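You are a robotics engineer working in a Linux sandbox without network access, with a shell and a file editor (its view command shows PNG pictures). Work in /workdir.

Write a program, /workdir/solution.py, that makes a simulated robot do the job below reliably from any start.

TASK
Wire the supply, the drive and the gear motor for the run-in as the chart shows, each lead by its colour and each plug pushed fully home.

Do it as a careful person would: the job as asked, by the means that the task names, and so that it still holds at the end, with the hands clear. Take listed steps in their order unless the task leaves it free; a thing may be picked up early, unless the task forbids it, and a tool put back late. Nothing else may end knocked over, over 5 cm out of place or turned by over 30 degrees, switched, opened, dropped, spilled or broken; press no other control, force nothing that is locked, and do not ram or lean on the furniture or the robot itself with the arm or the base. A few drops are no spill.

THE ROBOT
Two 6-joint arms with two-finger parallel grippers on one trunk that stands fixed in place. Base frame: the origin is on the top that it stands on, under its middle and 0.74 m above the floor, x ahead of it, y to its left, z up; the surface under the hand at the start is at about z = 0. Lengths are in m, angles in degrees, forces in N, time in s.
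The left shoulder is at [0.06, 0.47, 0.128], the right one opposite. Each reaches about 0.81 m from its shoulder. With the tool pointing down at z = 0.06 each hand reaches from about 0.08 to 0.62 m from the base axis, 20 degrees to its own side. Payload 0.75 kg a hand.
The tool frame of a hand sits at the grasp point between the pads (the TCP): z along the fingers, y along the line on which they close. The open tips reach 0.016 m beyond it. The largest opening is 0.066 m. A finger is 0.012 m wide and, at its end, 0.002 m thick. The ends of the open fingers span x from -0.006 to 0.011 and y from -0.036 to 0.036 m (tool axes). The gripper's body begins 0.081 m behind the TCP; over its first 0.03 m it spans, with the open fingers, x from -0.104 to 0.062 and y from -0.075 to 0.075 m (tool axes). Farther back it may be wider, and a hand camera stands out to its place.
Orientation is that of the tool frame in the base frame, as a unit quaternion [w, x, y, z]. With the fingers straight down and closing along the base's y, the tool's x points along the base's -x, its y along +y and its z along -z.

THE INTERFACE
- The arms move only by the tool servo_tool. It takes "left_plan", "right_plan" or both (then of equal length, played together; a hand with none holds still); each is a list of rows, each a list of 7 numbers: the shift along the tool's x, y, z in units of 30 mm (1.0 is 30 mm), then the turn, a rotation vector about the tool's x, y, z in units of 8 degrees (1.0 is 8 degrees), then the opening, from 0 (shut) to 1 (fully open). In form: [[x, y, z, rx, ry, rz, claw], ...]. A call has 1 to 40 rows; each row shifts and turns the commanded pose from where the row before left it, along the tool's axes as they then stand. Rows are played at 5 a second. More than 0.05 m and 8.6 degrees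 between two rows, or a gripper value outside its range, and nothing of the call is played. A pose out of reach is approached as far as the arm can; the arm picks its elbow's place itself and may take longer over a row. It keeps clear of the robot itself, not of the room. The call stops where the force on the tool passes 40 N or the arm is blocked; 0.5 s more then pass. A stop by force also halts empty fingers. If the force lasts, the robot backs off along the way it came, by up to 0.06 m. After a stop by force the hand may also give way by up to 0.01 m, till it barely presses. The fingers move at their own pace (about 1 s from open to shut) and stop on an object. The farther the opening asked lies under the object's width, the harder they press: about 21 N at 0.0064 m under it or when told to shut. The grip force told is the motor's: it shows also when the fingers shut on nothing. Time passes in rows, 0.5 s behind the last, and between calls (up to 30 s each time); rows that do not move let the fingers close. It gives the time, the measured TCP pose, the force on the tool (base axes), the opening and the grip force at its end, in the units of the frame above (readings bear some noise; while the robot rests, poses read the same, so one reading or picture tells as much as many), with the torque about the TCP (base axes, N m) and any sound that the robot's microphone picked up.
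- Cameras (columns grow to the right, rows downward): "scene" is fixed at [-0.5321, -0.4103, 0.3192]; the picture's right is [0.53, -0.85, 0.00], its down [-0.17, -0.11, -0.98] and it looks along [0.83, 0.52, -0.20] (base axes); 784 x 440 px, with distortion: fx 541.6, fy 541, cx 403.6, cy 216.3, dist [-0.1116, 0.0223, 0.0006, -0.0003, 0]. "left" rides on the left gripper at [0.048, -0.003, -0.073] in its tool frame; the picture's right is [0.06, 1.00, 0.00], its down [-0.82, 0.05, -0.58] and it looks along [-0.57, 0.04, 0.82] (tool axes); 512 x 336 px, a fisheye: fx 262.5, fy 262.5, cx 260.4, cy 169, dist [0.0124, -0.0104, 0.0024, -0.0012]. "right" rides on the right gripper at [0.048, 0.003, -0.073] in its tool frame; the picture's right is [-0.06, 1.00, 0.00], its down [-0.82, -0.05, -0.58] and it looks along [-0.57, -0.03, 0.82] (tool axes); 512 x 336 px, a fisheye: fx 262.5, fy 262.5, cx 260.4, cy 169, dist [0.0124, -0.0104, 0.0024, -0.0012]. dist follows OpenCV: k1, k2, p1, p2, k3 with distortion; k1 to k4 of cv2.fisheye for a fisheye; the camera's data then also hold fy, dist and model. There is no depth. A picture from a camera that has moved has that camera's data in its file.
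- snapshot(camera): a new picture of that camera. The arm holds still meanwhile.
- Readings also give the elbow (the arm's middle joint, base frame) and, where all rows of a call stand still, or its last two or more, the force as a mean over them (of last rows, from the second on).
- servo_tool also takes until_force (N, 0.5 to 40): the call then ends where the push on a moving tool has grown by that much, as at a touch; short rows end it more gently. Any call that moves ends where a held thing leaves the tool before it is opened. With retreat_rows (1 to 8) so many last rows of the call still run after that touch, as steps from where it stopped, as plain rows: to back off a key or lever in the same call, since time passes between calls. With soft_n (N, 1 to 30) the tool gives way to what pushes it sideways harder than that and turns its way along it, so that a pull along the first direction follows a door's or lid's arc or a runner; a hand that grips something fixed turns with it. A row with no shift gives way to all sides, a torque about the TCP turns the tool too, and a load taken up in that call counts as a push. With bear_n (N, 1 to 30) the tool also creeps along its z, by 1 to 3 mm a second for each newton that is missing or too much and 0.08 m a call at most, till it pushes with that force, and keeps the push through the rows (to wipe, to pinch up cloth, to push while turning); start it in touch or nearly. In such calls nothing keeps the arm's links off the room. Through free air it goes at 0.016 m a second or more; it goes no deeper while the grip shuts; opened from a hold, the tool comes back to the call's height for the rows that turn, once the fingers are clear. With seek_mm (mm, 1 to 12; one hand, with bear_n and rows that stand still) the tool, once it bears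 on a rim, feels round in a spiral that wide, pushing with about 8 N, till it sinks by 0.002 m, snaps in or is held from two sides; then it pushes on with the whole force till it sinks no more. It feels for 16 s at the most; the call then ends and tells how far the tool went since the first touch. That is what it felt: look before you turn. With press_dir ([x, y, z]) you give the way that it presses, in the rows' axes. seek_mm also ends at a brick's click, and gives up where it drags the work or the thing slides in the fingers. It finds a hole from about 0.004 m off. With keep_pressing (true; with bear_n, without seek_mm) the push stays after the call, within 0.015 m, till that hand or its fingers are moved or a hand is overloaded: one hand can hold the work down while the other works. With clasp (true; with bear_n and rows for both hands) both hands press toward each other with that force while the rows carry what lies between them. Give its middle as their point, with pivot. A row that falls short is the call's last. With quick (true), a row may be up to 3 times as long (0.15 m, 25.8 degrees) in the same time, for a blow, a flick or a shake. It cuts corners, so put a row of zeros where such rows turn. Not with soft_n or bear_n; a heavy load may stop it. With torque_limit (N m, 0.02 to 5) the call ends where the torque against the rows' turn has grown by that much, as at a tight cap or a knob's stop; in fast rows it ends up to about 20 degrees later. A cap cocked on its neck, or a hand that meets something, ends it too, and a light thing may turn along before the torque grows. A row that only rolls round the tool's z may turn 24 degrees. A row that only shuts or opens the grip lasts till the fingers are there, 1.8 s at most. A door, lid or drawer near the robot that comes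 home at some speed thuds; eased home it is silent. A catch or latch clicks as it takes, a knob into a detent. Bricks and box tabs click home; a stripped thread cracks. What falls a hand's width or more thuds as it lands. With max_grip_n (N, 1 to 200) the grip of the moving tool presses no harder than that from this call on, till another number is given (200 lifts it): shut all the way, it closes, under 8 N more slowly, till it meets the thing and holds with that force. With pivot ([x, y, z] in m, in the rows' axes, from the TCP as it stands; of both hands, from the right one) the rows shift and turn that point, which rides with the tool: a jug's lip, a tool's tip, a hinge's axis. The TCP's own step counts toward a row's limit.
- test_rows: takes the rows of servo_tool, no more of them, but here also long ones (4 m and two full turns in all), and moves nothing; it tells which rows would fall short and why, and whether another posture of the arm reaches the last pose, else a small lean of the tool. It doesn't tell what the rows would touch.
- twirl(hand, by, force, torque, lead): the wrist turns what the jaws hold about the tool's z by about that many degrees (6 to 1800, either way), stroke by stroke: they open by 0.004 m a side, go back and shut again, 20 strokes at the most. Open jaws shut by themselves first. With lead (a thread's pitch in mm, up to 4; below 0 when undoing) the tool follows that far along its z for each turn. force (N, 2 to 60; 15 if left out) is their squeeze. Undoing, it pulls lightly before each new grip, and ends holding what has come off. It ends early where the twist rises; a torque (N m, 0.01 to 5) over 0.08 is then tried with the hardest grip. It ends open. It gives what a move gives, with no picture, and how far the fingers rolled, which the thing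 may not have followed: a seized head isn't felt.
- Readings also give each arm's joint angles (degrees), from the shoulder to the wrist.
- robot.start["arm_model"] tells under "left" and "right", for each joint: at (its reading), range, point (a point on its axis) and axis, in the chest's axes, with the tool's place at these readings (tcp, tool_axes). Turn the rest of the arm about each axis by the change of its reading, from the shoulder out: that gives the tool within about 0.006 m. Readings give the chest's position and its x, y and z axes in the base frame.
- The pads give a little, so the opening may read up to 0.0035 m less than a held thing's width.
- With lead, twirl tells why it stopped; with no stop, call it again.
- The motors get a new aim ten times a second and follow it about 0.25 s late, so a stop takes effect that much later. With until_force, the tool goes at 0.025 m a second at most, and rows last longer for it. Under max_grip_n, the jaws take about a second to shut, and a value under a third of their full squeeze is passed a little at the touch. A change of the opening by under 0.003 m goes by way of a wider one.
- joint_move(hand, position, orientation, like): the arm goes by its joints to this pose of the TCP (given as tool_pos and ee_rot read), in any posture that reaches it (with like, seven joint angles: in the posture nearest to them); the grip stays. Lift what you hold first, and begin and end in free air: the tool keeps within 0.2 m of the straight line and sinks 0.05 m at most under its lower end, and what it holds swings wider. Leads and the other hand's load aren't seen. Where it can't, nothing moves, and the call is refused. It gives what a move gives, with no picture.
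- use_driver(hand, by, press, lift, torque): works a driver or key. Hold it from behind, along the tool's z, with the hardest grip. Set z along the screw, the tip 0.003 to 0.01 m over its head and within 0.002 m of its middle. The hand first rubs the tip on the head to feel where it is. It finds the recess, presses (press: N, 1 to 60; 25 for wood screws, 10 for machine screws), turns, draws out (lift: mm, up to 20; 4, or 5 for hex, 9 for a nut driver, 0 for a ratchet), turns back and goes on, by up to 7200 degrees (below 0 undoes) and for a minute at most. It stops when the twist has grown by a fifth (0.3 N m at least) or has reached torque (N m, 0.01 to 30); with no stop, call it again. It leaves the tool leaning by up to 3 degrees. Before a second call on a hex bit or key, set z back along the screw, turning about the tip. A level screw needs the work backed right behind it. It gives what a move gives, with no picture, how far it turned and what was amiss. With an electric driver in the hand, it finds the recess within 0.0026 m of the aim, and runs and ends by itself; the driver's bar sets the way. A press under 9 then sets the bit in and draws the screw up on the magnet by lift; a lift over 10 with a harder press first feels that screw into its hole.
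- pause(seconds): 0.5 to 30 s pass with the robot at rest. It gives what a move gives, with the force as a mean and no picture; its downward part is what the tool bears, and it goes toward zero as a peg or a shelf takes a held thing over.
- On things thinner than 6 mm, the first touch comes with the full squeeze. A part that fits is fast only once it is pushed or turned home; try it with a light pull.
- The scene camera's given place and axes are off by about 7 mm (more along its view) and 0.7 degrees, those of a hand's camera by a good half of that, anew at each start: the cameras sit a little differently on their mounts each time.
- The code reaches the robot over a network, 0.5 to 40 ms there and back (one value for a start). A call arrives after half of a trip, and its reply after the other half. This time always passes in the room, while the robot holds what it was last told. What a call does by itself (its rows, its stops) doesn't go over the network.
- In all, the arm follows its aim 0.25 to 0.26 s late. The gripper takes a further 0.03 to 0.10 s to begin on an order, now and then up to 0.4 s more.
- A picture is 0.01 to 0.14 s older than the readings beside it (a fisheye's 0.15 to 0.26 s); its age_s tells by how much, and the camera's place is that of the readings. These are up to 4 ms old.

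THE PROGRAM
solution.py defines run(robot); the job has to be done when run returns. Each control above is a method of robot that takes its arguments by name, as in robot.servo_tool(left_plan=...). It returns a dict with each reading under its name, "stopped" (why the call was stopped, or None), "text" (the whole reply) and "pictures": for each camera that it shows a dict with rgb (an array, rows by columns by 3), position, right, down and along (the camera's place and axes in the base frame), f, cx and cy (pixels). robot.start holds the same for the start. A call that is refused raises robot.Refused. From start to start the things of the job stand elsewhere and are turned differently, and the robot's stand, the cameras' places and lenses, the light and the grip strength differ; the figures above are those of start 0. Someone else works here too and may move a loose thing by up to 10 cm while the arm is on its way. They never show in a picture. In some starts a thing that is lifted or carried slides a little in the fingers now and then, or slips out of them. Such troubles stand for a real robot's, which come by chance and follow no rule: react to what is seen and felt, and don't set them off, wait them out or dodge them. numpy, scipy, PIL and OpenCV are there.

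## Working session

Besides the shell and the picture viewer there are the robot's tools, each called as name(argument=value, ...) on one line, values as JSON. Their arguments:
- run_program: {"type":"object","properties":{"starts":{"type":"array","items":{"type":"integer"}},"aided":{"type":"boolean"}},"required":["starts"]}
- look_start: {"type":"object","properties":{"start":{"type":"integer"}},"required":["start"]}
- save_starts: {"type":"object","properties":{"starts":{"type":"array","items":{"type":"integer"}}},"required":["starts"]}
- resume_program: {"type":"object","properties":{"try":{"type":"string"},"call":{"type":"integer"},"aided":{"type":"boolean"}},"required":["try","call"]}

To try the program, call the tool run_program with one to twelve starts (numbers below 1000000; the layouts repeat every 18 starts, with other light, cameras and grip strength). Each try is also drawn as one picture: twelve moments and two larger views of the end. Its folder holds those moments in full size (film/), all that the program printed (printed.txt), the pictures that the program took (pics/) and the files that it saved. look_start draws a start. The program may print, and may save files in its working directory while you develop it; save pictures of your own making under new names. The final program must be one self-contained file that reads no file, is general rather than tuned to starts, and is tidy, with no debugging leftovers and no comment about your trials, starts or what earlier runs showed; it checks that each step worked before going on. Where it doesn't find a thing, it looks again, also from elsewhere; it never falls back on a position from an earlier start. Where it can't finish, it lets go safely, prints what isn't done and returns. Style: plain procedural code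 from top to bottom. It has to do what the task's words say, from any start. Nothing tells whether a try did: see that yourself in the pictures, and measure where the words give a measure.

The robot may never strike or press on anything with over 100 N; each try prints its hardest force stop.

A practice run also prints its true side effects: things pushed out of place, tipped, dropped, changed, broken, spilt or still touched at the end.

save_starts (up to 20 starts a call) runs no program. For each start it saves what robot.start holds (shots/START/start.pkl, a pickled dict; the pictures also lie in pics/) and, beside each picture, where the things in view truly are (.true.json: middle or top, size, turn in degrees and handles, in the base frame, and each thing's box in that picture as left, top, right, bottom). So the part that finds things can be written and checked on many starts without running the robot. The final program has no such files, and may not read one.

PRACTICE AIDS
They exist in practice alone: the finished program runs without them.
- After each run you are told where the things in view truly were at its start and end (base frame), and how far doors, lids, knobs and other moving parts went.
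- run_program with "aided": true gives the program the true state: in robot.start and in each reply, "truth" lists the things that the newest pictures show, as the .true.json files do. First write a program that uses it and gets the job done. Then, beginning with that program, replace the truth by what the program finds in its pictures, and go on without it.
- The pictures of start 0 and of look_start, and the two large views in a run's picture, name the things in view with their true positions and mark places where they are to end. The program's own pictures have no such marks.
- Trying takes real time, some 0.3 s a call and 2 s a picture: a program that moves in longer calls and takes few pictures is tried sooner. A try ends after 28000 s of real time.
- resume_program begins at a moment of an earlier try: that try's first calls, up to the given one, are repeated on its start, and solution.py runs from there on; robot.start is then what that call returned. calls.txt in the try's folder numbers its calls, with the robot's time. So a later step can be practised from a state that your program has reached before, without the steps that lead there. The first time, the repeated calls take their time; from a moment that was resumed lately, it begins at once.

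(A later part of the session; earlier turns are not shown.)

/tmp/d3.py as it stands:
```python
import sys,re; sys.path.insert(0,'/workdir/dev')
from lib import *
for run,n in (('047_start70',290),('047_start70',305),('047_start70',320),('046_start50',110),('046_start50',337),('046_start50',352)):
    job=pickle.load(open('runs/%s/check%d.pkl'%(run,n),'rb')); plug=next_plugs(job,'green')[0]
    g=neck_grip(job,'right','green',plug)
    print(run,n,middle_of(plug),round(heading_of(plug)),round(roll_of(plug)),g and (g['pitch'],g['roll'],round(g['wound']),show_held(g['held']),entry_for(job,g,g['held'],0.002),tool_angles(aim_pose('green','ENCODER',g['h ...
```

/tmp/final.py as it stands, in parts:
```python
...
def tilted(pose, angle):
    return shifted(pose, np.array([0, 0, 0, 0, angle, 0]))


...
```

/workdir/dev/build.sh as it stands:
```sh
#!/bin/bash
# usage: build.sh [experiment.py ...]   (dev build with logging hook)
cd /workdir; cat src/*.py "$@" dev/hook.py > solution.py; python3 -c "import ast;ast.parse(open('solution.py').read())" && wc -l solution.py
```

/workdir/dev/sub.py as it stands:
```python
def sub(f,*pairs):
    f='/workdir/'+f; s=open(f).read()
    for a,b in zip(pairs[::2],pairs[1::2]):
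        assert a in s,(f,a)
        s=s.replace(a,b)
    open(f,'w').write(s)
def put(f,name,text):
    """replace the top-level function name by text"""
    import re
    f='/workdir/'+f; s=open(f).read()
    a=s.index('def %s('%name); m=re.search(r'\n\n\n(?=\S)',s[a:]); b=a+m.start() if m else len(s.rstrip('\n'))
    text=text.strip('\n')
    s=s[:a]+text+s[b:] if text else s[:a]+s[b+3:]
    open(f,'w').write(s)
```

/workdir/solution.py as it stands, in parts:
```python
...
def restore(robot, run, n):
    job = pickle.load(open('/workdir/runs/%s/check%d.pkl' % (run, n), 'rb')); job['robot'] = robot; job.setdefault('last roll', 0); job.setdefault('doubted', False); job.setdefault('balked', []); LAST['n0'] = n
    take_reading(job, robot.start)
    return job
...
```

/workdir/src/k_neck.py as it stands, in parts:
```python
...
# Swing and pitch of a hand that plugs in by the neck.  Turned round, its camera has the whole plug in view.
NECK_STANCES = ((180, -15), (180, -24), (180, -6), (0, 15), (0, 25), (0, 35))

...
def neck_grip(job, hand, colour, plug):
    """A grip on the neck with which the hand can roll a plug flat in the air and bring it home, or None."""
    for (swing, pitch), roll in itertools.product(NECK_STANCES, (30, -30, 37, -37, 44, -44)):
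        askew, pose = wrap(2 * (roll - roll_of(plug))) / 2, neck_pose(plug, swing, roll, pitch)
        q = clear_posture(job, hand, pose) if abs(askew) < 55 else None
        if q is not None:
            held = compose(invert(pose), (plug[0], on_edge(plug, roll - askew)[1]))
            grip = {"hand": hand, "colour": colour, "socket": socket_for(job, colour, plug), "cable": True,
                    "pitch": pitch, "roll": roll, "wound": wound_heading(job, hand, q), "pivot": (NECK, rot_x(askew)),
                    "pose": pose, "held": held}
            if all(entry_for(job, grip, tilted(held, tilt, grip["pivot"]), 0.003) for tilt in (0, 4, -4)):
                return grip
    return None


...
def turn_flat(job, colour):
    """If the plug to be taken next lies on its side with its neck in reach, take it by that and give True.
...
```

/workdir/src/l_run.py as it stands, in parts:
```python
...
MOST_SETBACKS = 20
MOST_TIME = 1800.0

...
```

```bash
cd /workdir; python3 - <<'EOF'
import sys; sys.path.insert(0,'dev')
from sub import sub
sub('src/k_neck.py','(0, 15), (0, 25), (0, 35))','(0, 15), (0, 25), (0, 35), (0, 0))',
    '(30, -30, 37, -37, 44, -44)','(30, -30, 37, -37, 44, -44, 48, -48)',
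    'tilted(held, tilt, grip["pivot"]), 0.003) for tilt in (0, 4, -4))','tilted(held, tilt, grip["pivot"]), 0.001) for tilt in (0, 3, -3))')
sub('src/l_run.py','MOST_TIME = 1800.0','MOST_TIME = 1400.0')
EOF
sed -i 's/^        return False\n    flat//' src/k_neck.py; python3 /tmp/d3.py | cut -c1-200; python3 dev/final.py; grep -n '"pivot"' src/*.py | cut -c1-150; grep -n "neck grips\|balked" src/*.py | cut -c1-150; rm -rf dev/src_048; cp -r src dev/src_048
```

```text
047_start70 290 [-0.218 -0.175  0.007] 87 -90 (0, -44, 87, (array([ 34.7,   0. , -11.5]), array([  0.,   0., -46.])), (0, 0.028, 0.03), array([-0.,  0., 46.]), array([ 0.   ,  0.719, -0.695]), array([
047_start70 305 [-0.229 -0.07   0.007] 114 -90 (0, -44, 114, (array([ 34.7,   0. , -11.5]), array([  0.,   0., -46.])), (0, 0.028, 0.03), array([-0.,  0., 46.]), array([ 0.   ,  0.719, -0.695]), array
047_start70 320 [-0.258 -0.085  0.007] 119 -90 (0, -44, 119, (array([ 34.7,   0. , -11.5]), array([  0.,   0., -46.])), (0, 0.028, 0.03), array([-0.,  0., 46.]), array([ 0.   ,  0.719, -0.695]), array
046_start50 110 [-0.114  0.001  0.009] 78 77 None
046_start50 337 [-0.221 -0.122  0.007] 27 -90 None
046_start50 352 [-0.232 -0.11   0.01 ] 39 -63 (-15, -37, 228, (array([-39.4,   0. , -21.3]), array([-180. ,   15. ,  -25.8])), (0, 0.018, 0.025), array([173.35 , -13.476, -26.579]), array([ 0.259,  0.
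unused top ['run'] twice set()
UNDEFINED in run {'refusal'}
2385 lines, longest 120
src/i_pick.py:85:                    "socket": None, "places": [], "pivot": BODY_PIVOT}
src/j_insert.py:63:    hand, colour, pivot = grip["hand"], grip["colour"], grip["pivot"]
src/k_neck.py:71:                    "pitch": pitch, "roll": roll, "wound": wound_heading(job, hand, q), "pivot": (NECK, rot_x(askew)),
src/k_neck.py:73:            if all(entry_for(job, grip, tilted(held, tilt, grip["pivot"]), 0.001) for tilt in (0, 3, -3)):
src/g_start.py:29:        "balked": [],                           # the hand and the socket of each plug that would not go in
src/g_start.py:30:        "neck grips": 0,                        # how often the square plug was taken by its neck
src/i_pick.py:153:            cost += 1.5 * job["balked"].count((grip["hand"], name))
src/k_neck.py:161:        job["neck grips"] += 1
src/k_neck.py:162:        grip = neck_grip(job, hand, colour, plug) if filled_sockets(job, colour) and job["neck grips"] % 3 else None
src/l_run.py:42:        job["balked"].append((hand, name))
```

run_program(starts=[72,73,74,75,76,77,78,79,80,81])

```text
start 72: the program ran to its end; ended at 676 s after 412 calls; force stops 0; side effects: none; picture: runs/048_start72/film.png
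truly, at the start (base frame, m): red lead middle [0.143, 0.141, 0.003]; red plug middle [0.181, 0.318, 0.008], turned -11.0 degrees; red plug middle [0.112, -0.037, 0.008], turned 176.0 degrees; black lead middle [0.174, 0.03, 0.003]; black plug middle [0.19, 0.207, 0.008], turned -12.0 degrees; black plug middle [0.183, -0.149, 0.008], turned -175.0 degrees; orange lead middle [0.082, -0.028, 0.007]; orange plug middle [0.082, 0.145, 0.008], turned -176.0 degrees; orange plug middle [0.027, -0.196, 0.008], turned 172.0 degrees; green lead middle [0.073, -0.065, 0.003]; green plug middle [0.097, -0.241, 0.008], turned -178.0 degrees; wiring chart middle [0.516, -0.015, 0.142], turned -109.0 degrees
truly, at the end (base frame, m): red lead middle [0.145, 0.177, 0.026]; red plug middle [0.222, 0.29, 0.048], turned -89.0 degrees; red plug middle [0.222, 0.072, 0.048], turned -90.0 degrees; black lead middle [0.143, 0.129, 0.027]; black plug middle [0.222, 0.19, 0.048], turned -90.0 degrees; black plug middle [0.222, 0.02, 0.048], turned -89.0 degrees; orange lead middle [0.143, -0.134, 0.03]; orange plug middle [0.22, -0.036, 0.048], turned 90.0 degrees; orange plug middle [0.22, -0.22, 0.048], turned 81.0 degrees; green lead middle [0.137, -0.188, 0.03]; green plug middle [0.222, -0.092, 0.048], turned -90.0 degrees; green plug middle [0.221, -0.278, 0.048], turned -90.0 degrees

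start 73: the program ran to its end; ended at 584 s after 323 calls; force stops 0; side effects: none; picture: runs/048_start73/film.png
truly, at the start (base frame, m): red lead middle [0.087, -0.011, 0.003]; red plug middle [0.064, 0.168, 0.008], turned 8.0 degrees; red plug middle [0.111, -0.189, 0.008], turned -173.0 degrees; black lead middle [0.19, -0.056, 0.003]; black plug middle [0.187, 0.123, 0.008], turned 0.0 degrees; black plug middle [0.194, -0.234, 0.008], turned 180.0 degrees; orange lead middle [0.135, -0.107, 0.003]; orange plug middle [0.141, 0.07, 0.008], turned -2.0 degrees; orange plug middle [0.13, -0.285, 0.008], turned 178.0 degrees; green lead middle [0.18, -0.176, 0.004]; green plug middle [0.218, -0.001, 0.008], turned -14.0 degrees; green plug middle [0.153, -0.353, 0.008], turned 172.0 degrees; wiring chart middle [0.491, -0.075, 0.142], turned -107.0 degrees
truly, at the end (base frame, m): red lead middle [0.145, 0.127, 0.026]; red plug middle [0.222, 0.24, 0.048], turned -90.0 degrees; red plug middle [0.222, 0.022, 0.048], turned -90.0 degrees; black lead middle [0.142, 0.079, 0.028]; black plug middle [0.222, 0.14, 0.048], turned -90.0 degrees; black plug middle [0.222, -0.03, 0.048], turned -90.0 degrees; orange lead middle [0.134, -0.177, 0.03]; orange plug middle [0.22, -0.086, 0.048], turned -90.0 degrees; orange plug middle [0.219, -0.27, 0.048], turned -91.0 degrees; green lead middle [0.135, -0.227, 0.032]; green plug middle [0.221, -0.142, 0.048], turned -90.0 degrees; green plug middle [0.222, -0.328, 0.048], turned -90.0 degrees

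start 74: the program ran to its end; ended at 564 s after 329 calls; force stops 0; side effects: none; picture: runs/048_start74/film.png
truly, at the start (base frame, m): red lead middle [0.116, 0.096, 0.003]; red plug middle [0.114, 0.276, 0.008], turned 1.0 degrees; red plug middle [0.119, -0.084, 0.008], turned -179.0 degrees; black lead middle [0.184, 0.038, 0.003]; black plug middle [0.168, 0.216, 0.008], turned 3.0 degrees; black plug middle [0.215, -0.14, 0.008], turned -168.0 degrees; orange lead middle [0.17, -0.096, 0.003]; orange plug middle [0.149, 0.081, 0.008], turned 7.0 degrees; orange plug middle [0.192, -0.273, 0.008], turned -173.0 degrees; green lead middle [0.044, 0.033, 0.003]; green plug middle [0.06, 0.211, 0.008], turned -5.0 degrees; green plug middle [0.027, -0.146, 0.008], turned 175.0 degrees; wiring chart middle [0.542, -0.04, 0.142], turned -101.0 degrees
truly, at the end (base frame, m): red lead middle [0.141, 0.137, 0.034]; red plug middle [0.222, 0.24, 0.048], turned -90.0 degrees; red plug middle [0.222, 0.022, 0.048], turned -91.0 degrees; black lead middle [0.133, 0.065, 0.03]; black plug middle [0.222, 0.14, 0.048], turned -90.0 degrees; black plug middle [0.222, -0.03, 0.048], turned -90.0 degrees; orange lead middle [0.136, -0.183, 0.031]; orange plug middle [0.22, -0.086, 0.048], turned 90.0 degrees; orange plug middle [0.22, -0.27, 0.048], turned -91.0 degrees; green lead middle [0.134, -0.228, 0.033]; green plug middle [0.221, -0.142, 0.048], turned -90.0 degrees; green plug middle [0.222, -0.328, 0.048], turned -90.0 degrees

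start 75: the program ran to its end; ended at 568 s after 344 calls; force stops 0; side effects: none; picture: runs/048_start75/film.png
truly, at the start (base frame, m): red lead middle [0.125, 0.109, 0.003]; red plug middle [0.134, 0.289, 0.008], turned -3.0 degrees; red plug middle [0.116, -0.071, 0.008], turned 177.0 degrees; black lead middle [0.175, 0.018, 0.003]; black plug middle [0.175, 0.198, 0.008], turned 0.0 degrees; black plug middle [0.178, -0.161, 0.008], turned 175.0 degrees; orange lead middle [0.156, -0.173, 0.004]; orange plug middle [0.212, -0.007, 0.008], turned -24.0 degrees; orange plug middle [0.126, -0.348, 0.008], turned 170.0 degrees; green lead middle [0.057, -0.086, 0.003]; green plug middle [0.057, 0.094, 0.008], turned 0.0 degrees; green plug middle [0.057, -0.265, 0.008], turned -180.0 degrees; wiring chart middle [0.529, -0.017, 0.142], turned -92.0 degrees
truly, at the end (base frame, m): red lead middle [0.142, 0.14, 0.034]; red plug middle [0.222, 0.24, 0.048], turned -90.0 degrees; red plug middle [0.222, 0.022, 0.048], turned -90.0 degrees; black lead middle [0.159, 0.048, 0.023]; black plug middle [0.222, 0.14, 0.048], turned -90.0 degrees; black plug middle [0.222, -0.03, 0.048], turned -90.0 degrees; orange lead middle [0.14, -0.165, 0.024]; orange plug middle [0.22, -0.086, 0.048], turned -90.0 degrees; orange plug middle [0.22, -0.27, 0.048], turned -90.0 degrees; green lead middle [0.135, -0.228, 0.032]; green plug middle [0.221, -0.142, 0.048], turned -90.0 degrees; green plug middle [0.222, -0.328, 0.048], turned -90.0 degrees

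start 76: the program ran to its end; ended at 527 s after 317 calls; force stops 0; side effects: none; picture: runs/048_start76/film.png
truly, at the start (base frame, m): red lead middle [0.047, -0.021, 0.003]; red plug middle [0.064, 0.158, 0.008], turned -5.0 degrees; red plug middle [0.03, -0.2, 0.008], turned 175.0 degrees; black lead middle [0.191, -0.022, 0.003]; black plug middle [0.177, 0.157, 0.008], turned 5.0 degrees; black plug middle [0.205, -0.202, 0.008], turned -175.0 degrees; orange lead middle [0.142, -0.028, 0.003]; orange plug middle [0.134, 0.148, 0.008], turned 0.0 degrees; orange plug middle [0.169, -0.204, 0.008], turned -167.0 degrees; green lead middle [0.113, -0.162, 0.003]; green plug middle [0.074, 0.013, 0.008], turned 13.0 degrees; green plug middle [0.152, -0.337, 0.008], turned -167.0 degrees; wiring chart middle [0.538, -0.059, 0.142], turned -97.0 degrees
truly, at the end (base frame, m): red lead middle [0.142, 0.131, 0.029]; red plug middle [0.222, 0.24, 0.048], turned -89.0 degrees; red plug middle [0.222, 0.022, 0.048], turned -90.0 degrees; black lead middle [0.143, 0.082, 0.034]; black plug middle [0.222, 0.14, 0.048], turned -91.0 degrees; black plug middle [0.222, -0.03, 0.048], turned -89.0 degrees; orange lead middle [0.139, -0.183, 0.026]; orange plug middle [0.22, -0.086, 0.048], turned -91.0 degrees; orange plug middle [0.22, -0.27, 0.048], turned -90.0 degrees; green lead middle [0.134, -0.229, 0.035]; green plug middle [0.222, -0.142, 0.048], turned -90.0 degrees; green plug middle [0.221, -0.328, 0.048], turned -90.0 degrees

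start 77: the program ran to its end; ended at 595 s after 340 calls; force stops 0; side effects: none; picture: runs/048_start77/film.png
truly, at the start (base frame, m): red lead middle [0.144, 0.083, 0.004]; red plug middle [0.14, 0.257, 0.008], turned -7.0 degrees; red plug middle [0.101, -0.078, 0.008], turned 148.0 degrees; black lead middle [0.188, -0.071, 0.003]; black plug middle [0.183, 0.108, 0.008], turned 2.0 degrees; black plug middle [0.194, -0.251, 0.008], turned -178.0 degrees; orange lead middle [0.147, -0.022, 0.007]; orange plug middle [0.209, 0.134, 0.011], turned -39.0 degrees; orange plug middle [0.133, -0.197, 0.008], turned 179.0 degrees; green lead middle [0.052, -0.025, 0.003]; green plug middle [0.042, 0.154, 0.008], turned 3.0 degrees; green plug middle [0.062, -0.205, 0.008], turned -177.0 degrees; wiring chart middle [0.44, -0.035, 0.142], turned -104.0 degrees
truly, at the end (base frame, m): red lead middle [0.146, 0.124, 0.026]; red plug middle [0.222, 0.24, 0.048], turned -89.0 degrees; red plug middle [0.222, 0.022, 0.048], turned -90.0 degrees; black lead middle [0.141, 0.077, 0.027]; black plug middle [0.222, 0.14, 0.048], turned -90.0 degrees; black plug middle [0.222, -0.03, 0.048], turned -90.0 degrees; orange lead middle [0.134, -0.172, 0.035]; orange plug middle [0.22, -0.086, 0.048], turned -90.0 degrees; orange plug middle [0.22, -0.27, 0.048], turned -90.0 degrees; green lead middle [0.136, -0.229, 0.03]; green plug middle [0.221, -0.142, 0.048], turned -90.0 degrees; green plug middle [0.222, -0.328, 0.048], turned -90.0 degrees

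start 78: the program ran to its end; ended at 628 s after 359 calls; force stops 0; side effects: none; picture: runs/048_start78/film.png
truly, at the start (base frame, m): red lead middle [0.116, 0.04, 0.003]; red plug middle [0.137, 0.219, 0.008], turned -8.0 degrees; red plug middle [0.095, -0.139, 0.008], turned 173.0 degrees; black lead middle [0.179, 0.036, 0.003]; black plug middle [0.173, 0.216, 0.008], turned 2.0 degrees; black plug middle [0.185, -0.144, 0.008], turned -178.0 degrees; orange lead middle [0.151, -0.041, 0.003]; orange plug middle [0.141, 0.135, 0.008], turned -1.0 degrees; orange plug middle [0.169, -0.218, 0.008], turned -174.0 degrees; green lead middle [0.045, -0.032, 0.003]; green plug middle [0.066, 0.146, 0.008], turned -7.0 degrees; green plug middle [0.024, -0.211, 0.008], turned 173.0 degrees; wiring chart middle [0.498, 0.092, 0.142], turned -99.0 degrees
truly, at the end (base frame, m): red lead middle [0.143, 0.178, 0.029]; red plug middle [0.222, 0.29, 0.048], turned -90.0 degrees; red plug middle [0.222, 0.072, 0.048], turned -90.0 degrees; black lead middle [0.141, 0.128, 0.031]; black plug middle [0.222, 0.19, 0.048], turned -90.0 degrees; black plug middle [0.222, 0.02, 0.048], turned -90.0 degrees; orange lead middle [0.147, -0.146, 0.027]; orange plug middle [0.22, -0.036, 0.048], turned -180.0 degrees; orange plug middle [0.22, -0.22, 0.048], turned -90.0 degrees; green lead middle [0.147, -0.2, 0.025]; green plug middle [0.221, -0.092, 0.048], turned -90.0 degrees; green plug middle [0.221, -0.277, 0.048], turned -92.0 degrees

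start 79: the program ran to its end; ended at 604 s after 334 calls; force stops 0; side effects: none; picture: runs/048_start79/film.png
truly, at the start (base frame, m): red lead middle [0.103, 0.012, 0.003]; red plug middle [0.111, 0.192, 0.008], turned -3.0 degrees; red plug middle [0.086, -0.166, 0.008], turned 172.0 degrees; black lead middle [0.182, 0.021, 0.003]; black plug middle [0.161, 0.199, 0.008], turned 7.0 degrees; black plug middle [0.204, -0.158, 0.008], turned -173.0 degrees; orange lead middle [0.13, -0.093, 0.004]; orange plug middle [0.135, 0.077, 0.008], turned -16.0 degrees; orange plug middle [0.099, -0.254, 0.008], turned 151.0 degrees; green lead middle [0.042, 0.005, 0.003]; green plug middle [0.052, 0.185, 0.008], turned -3.0 degrees; green plug middle [0.032, -0.174, 0.008], turned 177.0 degrees; wiring chart middle [0.522, -0.16, 0.142], turned -89.0 degrees
truly, at the end (base frame, m): red lead middle [0.14, 0.136, 0.036]; red plug middle [0.222, 0.24, 0.048], turned -90.0 degrees; red plug middle [0.222, 0.022, 0.048], turned -90.0 degrees; black lead middle [0.134, 0.065, 0.027]; black plug middle [0.222, 0.14, 0.048], turned -90.0 degrees; black plug middle [0.222, -0.03, 0.048], turned -90.0 degrees; orange lead middle [0.134, -0.176, 0.029]; orange plug middle [0.22, -0.086, 0.048], turned -91.0 degrees; orange plug middle [0.22, -0.27, 0.048], turned -90.0 degrees; green lead middle [0.134, -0.228, 0.033]; green plug middle [0.221, -0.142, 0.048], turned -90.0 degrees; green plug middle [0.222, -0.328, 0.048], turned -90.0 degrees; wiring chart middle [0.522, -0.16, 0.142], turned -89.0 degrees

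start 80: the program ran to its end; ended at 506 s after 299 calls; force stops 0; side effects: none; picture: runs/048_start80/film.png
truly, at the start (base frame, m): red lead middle [0.086, -0.061, 0.003]; red plug middle [0.096, -0.241, 0.008], turned -177.0 degrees; black lead middle [0.198, 0.023, 0.003]; black plug middle [0.196, 0.203, 0.008], turned 1.0 degrees; black plug middle [0.2, -0.157, 0.008], turned -179.0 degrees; orange lead middle [0.146, -0.107, 0.003]; orange plug middle [0.134, 0.07, 0.008], turned 4.0 degrees; orange plug middle [0.158, -0.285, 0.008], turned -176.0 degrees; green lead middle [0.044, 0.036, 0.003]; green plug middle [0.061, 0.214, 0.008], turned -5.0 degrees; green plug middle [0.028, -0.143, 0.008], turned 175.0 degrees; wiring chart middle [0.513, 0.023, 0.142], turned -93.0 degrees
truly, at the end (base frame, m): red lead middle [0.143, 0.128, 0.028]; red plug middle [0.222, 0.24, 0.048], turned -89.0 degrees; red plug middle [0.222, 0.022, 0.048], turned -90.0 degrees; black lead middle [0.142, 0.078, 0.032]; black plug middle [0.222, 0.14, 0.048], turned -90.0 degrees; black plug middle [0.222, -0.03, 0.048], turned -90.0 degrees; orange lead middle [0.137, -0.184, 0.026]; orange plug middle [0.22, -0.086, 0.048], turned -104.0 degrees; orange plug middle [0.219, -0.27, 0.047], turned -90.0 degrees; green lead middle [0.135, -0.228, 0.027]; green plug middle [0.221, -0.142, 0.047], turned -90.0 degrees; green plug middle [0.221, -0.328, 0.048], turned -90.0 degrees

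start 81: the program ran to its end; ended at 713 s after 406 calls; force stops 0; side effects: none; picture: runs/048_start81/film.png
truly, at the start (base frame, m): red lead middle [0.041, -0.063, 0.005]; red plug middle [0.108, 0.104, 0.008], turned -23.0 degrees; red plug middle [0.021, -0.24, 0.008], turned -173.0 degrees; black lead middle [0.139, -0.017, 0.004]; black plug middle [0.175, 0.159, 0.008], turned -11.0 degrees; black plug middle [0.092, -0.19, 0.008], turned 162.0 degrees; orange lead middle [0.131, -0.155, 0.004]; orange plug middle [0.212, -0.011, 0.008], turned -52.0 degrees; orange plug middle [0.1, -0.328, 0.008], turned 173.0 degrees; green lead middle [0.063, -0.063, 0.003]; green plug middle [0.057, 0.115, 0.008], turned -1.0 degrees; green plug middle [0.065, -0.24, 0.008], turned 177.0 degrees; wiring chart middle [0.478, -0.042, 0.142], turned -91.0 degrees
truly, at the end (base frame, m): red lead middle [0.144, 0.132, 0.028]; red plug middle [0.222, 0.24, 0.048], turned -89.0 degrees; red plug middle [0.222, 0.022, 0.048], turned -90.0 degrees; black lead middle [0.145, 0.081, 0.033]; black plug middle [0.222, 0.14, 0.048], turned -90.0 degrees; black plug middle [0.222, -0.03, 0.048], turned -90.0 degrees; orange lead middle [0.145, -0.155, 0.033]; orange plug middle [0.219, -0.086, 0.049], turned -90.0 degrees; orange plug middle [0.22, -0.27, 0.048], turned -91.0 degrees; green lead middle [0.136, -0.228, 0.027]; green plug middle [0.221, -0.142, 0.048], turned -90.0 degrees; green plug middle [0.221, -0.328, 0.048], turned -91.0 degrees
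```

```bash
cd /workdir; cp solution.py dev/final_048.py; for d in runs/048_*; do echo $d: $(cat $d/printed.txt | head -3); done; ls runs/048_start72/film | tail -4; python3 - <<'EOF'
import cv2,glob,numpy as np
ims=[]
for d in sorted(glob.glob('/workdir/runs/048_*')):
    im=cv2.imread(d+'/film.png'); h,w=im.shape[:2]
    ims.append(im)
print(ims[0].shape)
EOF
cat > experiment.py <<'EOF'


def run(robot):
    job = restore(robot, '047_start70', 290)
    turn_flat(job, 'green')
    print(job['plugged'])
EOF
grep -n "def tilted" -B2 -A14 src/*.py; sed -n 1,101p src/e_plug.py
```

```text
runs/048_start72:
runs/048_start73:
runs/048_start74:
runs/048_start75:
runs/048_start76:
runs/048_start77:
runs/048_start78:
runs/048_start79:
runs/048_start80:
runs/048_start81:
08_352s.png
09_435s.png
10_598s.png
11_676s.png
(1000, 1280, 3)
src/e_plug.py-74-
src/e_plug.py-75-
src/e_plug.py:76:def tilted(pose, angle, pivot=BODY_PIVOT):
src/e_plug.py-77-    return shifted(pose, np.array([0, 0, 0, 0, angle, 0]), pivot)
src/e_plug.py-78-
src/e_plug.py-79-
src/e_plug.py-80-def fit_plug(view, colour, camera, pose, spread, reaches=(7, 4, 3), touching=False, pivot=BODY_PIVOT):
src/e_plug.py-81-    """Fit a plug's outline, starting at a pose known within the spread; also gives the share of the outline found.
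src/e_plug.py-82-
src/e_plug.py-83-    The outline may seem a little swollen, most at the sides.  A touching plug has the tip of its pin on the face.
src/e_plug.py-84-    """
src/e_plug.py-85-    def misses(x):
src/e_plug.py-86-        sideways = abs(points[:, 1]) / LYING_HEIGHT
src/e_plug.py-87-        swell = x[6] + sideways ** 2 * (x[7] + x[8] * (1 + 2 * points[:, 0] / BODY_LENGTH))
src/e_plug.py-88-        return edge_misses(view, compose(to_camera, shifted(pose, x, pivot)), points, pixels, normals) + swell
src/e_plug.py-89-
src/e_plug.py-90-    def residual(x):


# ---------------------------------------------------------------- measuring a plug

# Half width, half height, corner radius and bevel of the bodies; half width and height of the green plug's metal shell.
ROUND_BODY = (0.0079, 0.0079, 0.0079, 0.0012)
BOX_BODY = (0.0078, 0.0073, 0.0015, 0.0015)
BOX_SHELL = (0.0055, 0.0035)

# The frame, within a plug's own, about which it shifts and turns where it is held by its body.
BODY_PIVOT = (np.array([-BODY_LENGTH / 2, 0.0, 0.0]), np.eye(3))


def plug_parts(colour):
    """Surface points of a plug's body and of its strain relief."""
    angles = (np.arange(32) + 0.5) * 2 * np.pi / 32
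    ring = np.c_[0 * angles, np.cos(angles), np.sin(angles)]
    half_width, half_height, corner, bevel = BOX_BODY if colour == "green" else ROUND_BODY
    core = np.sign(ring) * [0, half_width - corner, half_height - corner]
    stations = [(0, bevel), (0.3 * bevel, 0.3 * bevel), (bevel, 0), (BODY_LENGTH / 2, 0)]
    body = [core + ring * (corner - inset) - [x, 0, 0] for back, inset in stations for x in (back, BODY_LENGTH - back)]
    relief = [ring * 0.0045 - [BODY_LENGTH, 0, 0], ring * CABLE_RADIUS - [BODY_LENGTH + RELIEF_LENGTH, 0, 0]]
    return np.concatenate(body), np.concatenate(relief)


def plug_outline(view, colour, seen):
    """Points on the outline of a plug at this pose in the camera's frame, with their pixels and outward normals."""
    parts = plug_parts(colour)
    hulls = []
    for part in parts:
        corners = project(view, apply(seen, part)).astype(np.float32)
        order = cv2.convexHull(corners, returnPoints=False).ravel()
        hulls.append((part[np.r_[order, order[0]]], corners[np.r_[order, order[0]]]))
    outline = []
    for (points, corners), (_, other) in zip(hulls, hulls[::-1]):
        lengths = np.r_[0, np.cumsum(np.linalg.norm(np.diff(corners, axis=0), axis=1))]
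        marks = np.arange(0, lengths[-1], max(2.0, lengths[-1] / 80))
        points = np.stack([np.interp(marks, lengths, column) for column in points.T], axis=-1)
        pixels = project(view, apply(seen, points))
        free = np.array([cv2.pointPolygonTest(other, tuple(pixel.tolist()), True) < -2.5 for pixel in pixels])
        free &= points[:, 0] > 0.001 - BODY_LENGTH - RELIEF_LENGTH
        outline.append((points[free], pixels[free], outline_normals(pixels)[free]))
    return [np.concatenate(pair) for pair in zip(*outline)]


def dark_likeness(rgb):
    """Black plastic: dark, and not the blue of the bench in shadow."""
    r, g, b = np.moveaxis(np.asarray(rgb, np.float32), -1, 0)
    spread = (np.maximum(np.maximum(r, g), b) - np.minimum(np.minimum(r, g), b)) / (np.maximum(r, b) + 12)
    return ramp(g, 95, 70) * ramp(spread, 0.3, 0.18)


def lead_likeness(rgb, colour):
    return dark_likeness(rgb) if colour == "black" else likeness(rgb, colour)


def plug_edges(view, colour, seen, reach):
    def is_edge(inner, outer):
        if colour == "black":
            return lead_likeness(inner, colour) * ramp(outer.max(axis=-1) - inner.max(axis=-1), 8, 20)
        return lead_likeness(inner, colour) * (1 - lead_likeness(outer, colour))

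    points, pixels, normals = plug_outline(view, colour, seen)
    pixels, rating = find_edges(view, pixels, normals, reach, is_edge)
    visible = sample(view["open"], pixels) > 2
    good = visible & (rating > 0.4)
    return points[good], pixels[good], normals[good], max(visible.sum(), len(good) // 2, 1)


def shifted(pose, x, pivot):
    """A plug's pose, shifted along and turned about the axes of a pivot in it."""
    spin = turn(pivot[1] @ x[3:6])
    return compose(pose, (apply(pivot, x[:3]) - spin @ pivot[0], spin))


def tilted(pose, angle, pivot=BODY_PIVOT):
    return shifted(pose, np.array([0, 0, 0, 0, angle, 0]), pivot)


def fit_plug(view, colour, camera, pose, spread, reaches=(7, 4, 3), touching=False, pivot=BODY_PIVOT):
    """Fit a plug's outline, starting at a pose known within the spread; also gives the share of the outline found.

    The outline may seem a little swollen, most at the sides.  A touching plug has the tip of its pin on the face.
    """
    def misses(x):
        sideways = abs(points[:, 1]) / LYING_HEIGHT
        swell = x[6] + sideways ** 2 * (x[7] + x[8] * (1 + 2 * points[:, 0] / BODY_LENGTH))
        return edge_misses(view, compose(to_camera, shifted(pose, x, pivot)), points, pixels, normals) + swell

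    def residual(x):
        gap = apply(shifted(pose, x, pivot), [PIN_LENGTH[colour], 0, 0])[0] - 0.0004
        return np.r_[misses(x) / (EDGE_NOISE * np.sqrt(max(len(points) / 25, 1))), touching * gap / 0.0004]

    x, to_camera, share = np.zeros(9), invert(camera), 0.0
    for reach in reaches:
        points, pixels, normals, count = plug_edges(view, colour, compose(to_camera, shifted(pose, x, pivot)), reach)
        if len(points) < 10:
            return pose, 0.0
        x = least_squares(residual, x, np.zeros(9), np.r_[spread, 0.25, 0.5, 0.4], rounds=3)
        share = np.sum(abs(misses(x)) < 1.2) / count
    return shifted(pose, x, pivot), share
```

View /workdir/runs/048_start81/film.png

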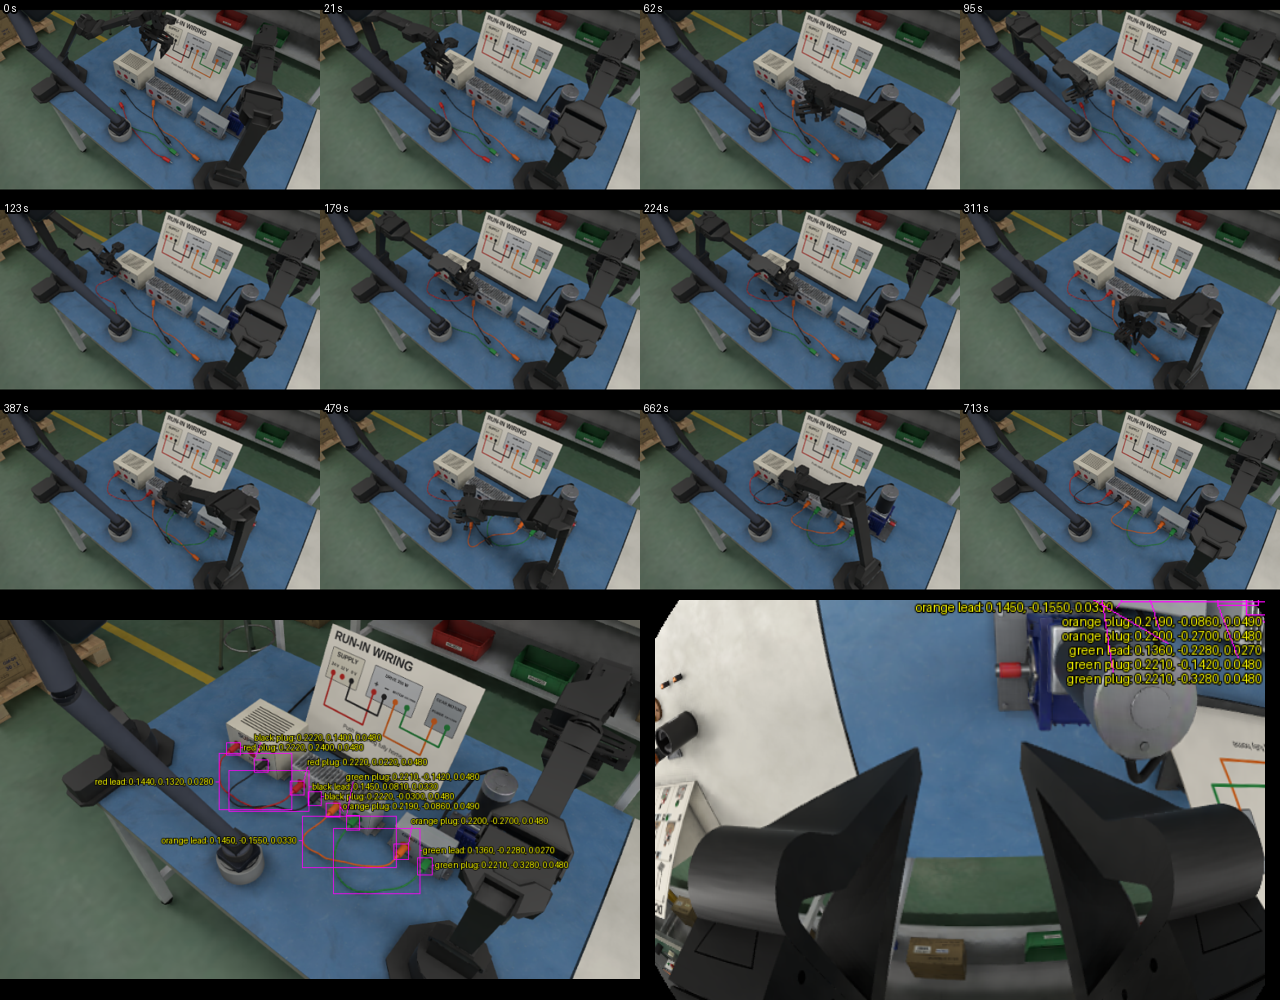

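```bash
cd /workdir; bash dev/build.sh experiment.py
```

```text
2488 solution.py
```

resume_program(try="047_start70", call=290)

```text
start 70: the program ran to its end; ended at 575 s after 34 calls; force stops 0; side effects: none; picture: runs/049_start70/film.png
truly, at the start (base frame, m): red lead middle [0.171, 0.124, 0.003]; red plug middle [0.179, 0.304, 0.008], turned -2.0 degrees; red plug middle [0.163, -0.056, 0.008], turned 178.0 degrees; black lead middle [0.186, -0.078, 0.003]; black plug middle [0.198, 0.098, 0.008], turned -14.0 degrees; black plug middle [0.18, -0.255, 0.008], turned 174.0 degrees; orange lead middle [0.132, -0.067, 0.003]; orange plug middle [0.134, 0.111, 0.008], turned 0.0 degrees; orange plug middle [0.131, -0.244, 0.008], turned 179.0 degrees; green lead middle [0.17, -0.184, 0.004]; green plug middle [0.206, -0.009, 0.008], turned -12.0 degrees; green plug middle [0.14, -0.36, 0.008], turned 170.0 degrees; wiring chart middle [0.467, -0.047, 0.142], turned -92.0 degrees
truly, at the end (base frame, m): red lead middle [0.141, 0.131, 0.031]; red plug middle [0.222, 0.24, 0.048], turned -90.0 degrees; red plug middle [0.222, 0.022, 0.048], turned -90.0 degrees; black lead middle [0.143, 0.074, 0.034]; black plug middle [0.222, 0.14, 0.048], turned -90.0 degrees; black plug middle [0.222, -0.03, 0.048], turned -89.0 degrees; orange lead middle [0.134, -0.176, 0.03]; orange plug middle [0.22, -0.086, 0.048], turned -91.0 degrees; orange plug middle [0.22, -0.27, 0.048], turned -90.0 degrees; green lead middle [0.134, -0.238, 0.052]; green plug middle [0.221, -0.141, 0.047], turned 87.0 degrees; green plug middle [0.221, -0.328, 0.048], turned 89.0 degrees; wiring chart middle [0.467, -0.047, 0.142], turned -92.0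 degrees
['24 V', '+', '0 V', '-', 'motor POWER', 'MOTOR', 'motor ENCODER', 'ENCODER']
cpu 1 s, robot time 575.2, calls 34
```

```bash
cd /workdir; cp dev/final_048.py solution.py; cat runs/049_start70/notes.txt | cut -c1-170; python3 - <<'EOF'
import cv2,glob,numpy as np
fs=sorted(glob.glob('/workdir/runs/049_start70/pics/*.png')); print(fs)
ims=[cv2.resize(cv2.imread(f),(640,420)) for f in fs[-4:]]
while len(ims)<4: ims.append(0*ims[0])
cv2.imwrite('/workdir/v/n.png',np.vstack([np.hstack(ims[:2]),np.hstack(ims[2:])]))
EOF
```

```text
[292] NECK right [-0.226 -0.194  0.016] [ 88.   0. -44.] [ 34.7   0.  -11.5] [  0.   0. -46.]
[297] neck 0.0066 [-4.15  0.98  6.74] [-0.2 -0.9  0.3]
checkpoint 300
[302]    held 0.43 [ 33.6   1.  -11.9] [  2.5   0.2 -46.6]
[302]    held 0.41 [ 34.9   0.9 -13.7] [  1.7   3.2 -47.5]
[302]    held 0.4 [ 34.4   1.1 -13.3] [  1.8   0.5 -47.2]
[302]    held 0.0 [ 32.   -0.  -25.6] [ -0.  22. -46.]
[302]    held 0.38 [29.8  0.8 -7.4] [  1.1  -9.3 -42.2]
[302]    tip [-29.3   0.6  -0.3] off [-0.1 -0.3 -0.5]
[309]    push 2 [-0.7  0.  -0.8] [-6.4 -3.7 -0.2] [0. 0. 0.]
[310]    push 5 [-0.4  1.2 -1. ] [-8.  -3.4  2.3] [0. 0. 0.]
[311]    push 9 [ 1.4  1.7 -1.7] [-8.9 -3.6  1.6] [0. 0. 0.]
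[312]    push 12 [ 5.2  1.9 -1.5] [-11.1  -6.5   1.1] [0. 0. 0.]
[313]    push 16 [ 6.5  0.9 -1.2] [-8.9 -1.1  0.9] [ 0.  -0.9  0.6]
   !! call 314 None [('heard', 'snap')]
[314]    push 19 [ 9.9  0.9 -0.1] [-11.7  -2.2   1. ] [ 0.  -1.9  1. ]
[315]    push 21 [10.4 -0.2 -0. ] [-12.1  -1.6   2.8] [ 0.  -1.9  1. ]
[316]    push 23 [10.4  0.1 -0. ] [-15.7  -4.9   1.3] [ 0.  -1.9  1. ]
[317]    push 25 [10.5  1.  -0.7] [-16.5  -5.    3.5] [ 0.  -1.9  1. ]
[318]    push 27 [10.4  1.1 -0.7] [-17.2  -4.7   2.4] [ 0.  -1.9  1. ]
[319]    push 29 [10.7  1.8 -0.4] [-23.7  -7.2   5.4] [ 0.  -1.9  1. ]
[324]    home? ENCODER 0.92 1.0 [0.1 0.3 0.1] [ 2.9 -0.6 -2.6]
['/workdir/runs/049_start70/pics/334_right.png', '/workdir/runs/049_start70/pics/345_right.png', '/workdir/runs/049_start70/pics/368_right.png']
```

View /workdir/v/n.png

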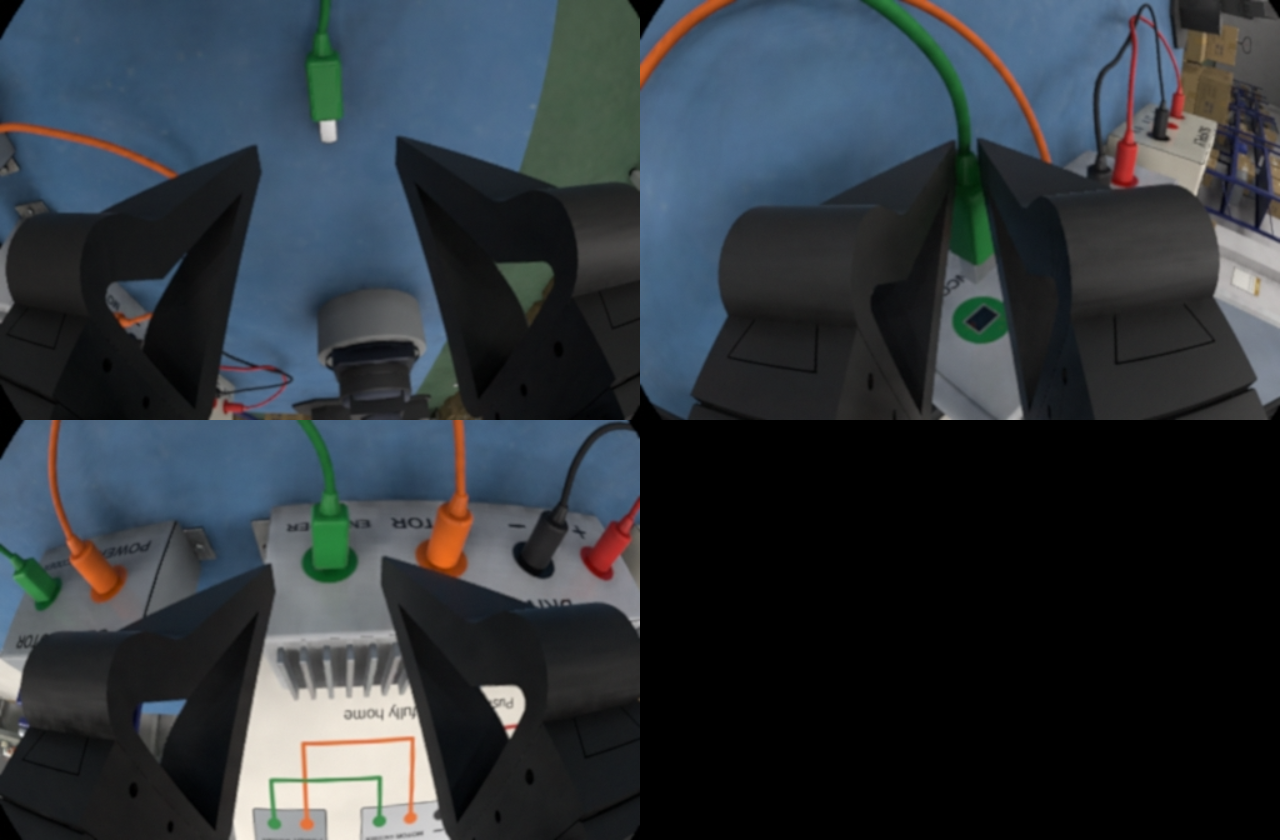

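```bash
cd /workdir; cmp solution.py dev/final_048.py && echo same; grep -nE "open\(|pickle|truth|note\(|checkpoint|print\(|^import|^from|TODO|debug" solution.py; echo ---; grep -niE "(#|\"\"\").*(trial|earlier run|start [0-9]|layout|practice|tested|always shown)" solution.py
```

```text
same
10:import functools
11:import itertools
13:import cv2
14:import numpy as np
15:from scipy import ndimage
16:from scipy.spatial.transform import Rotation
2381:        print(f"The robot refused a call: {refusal}")
2385:            print(f"Not done: the {colour} lead is not plugged into {name}.")
---
```

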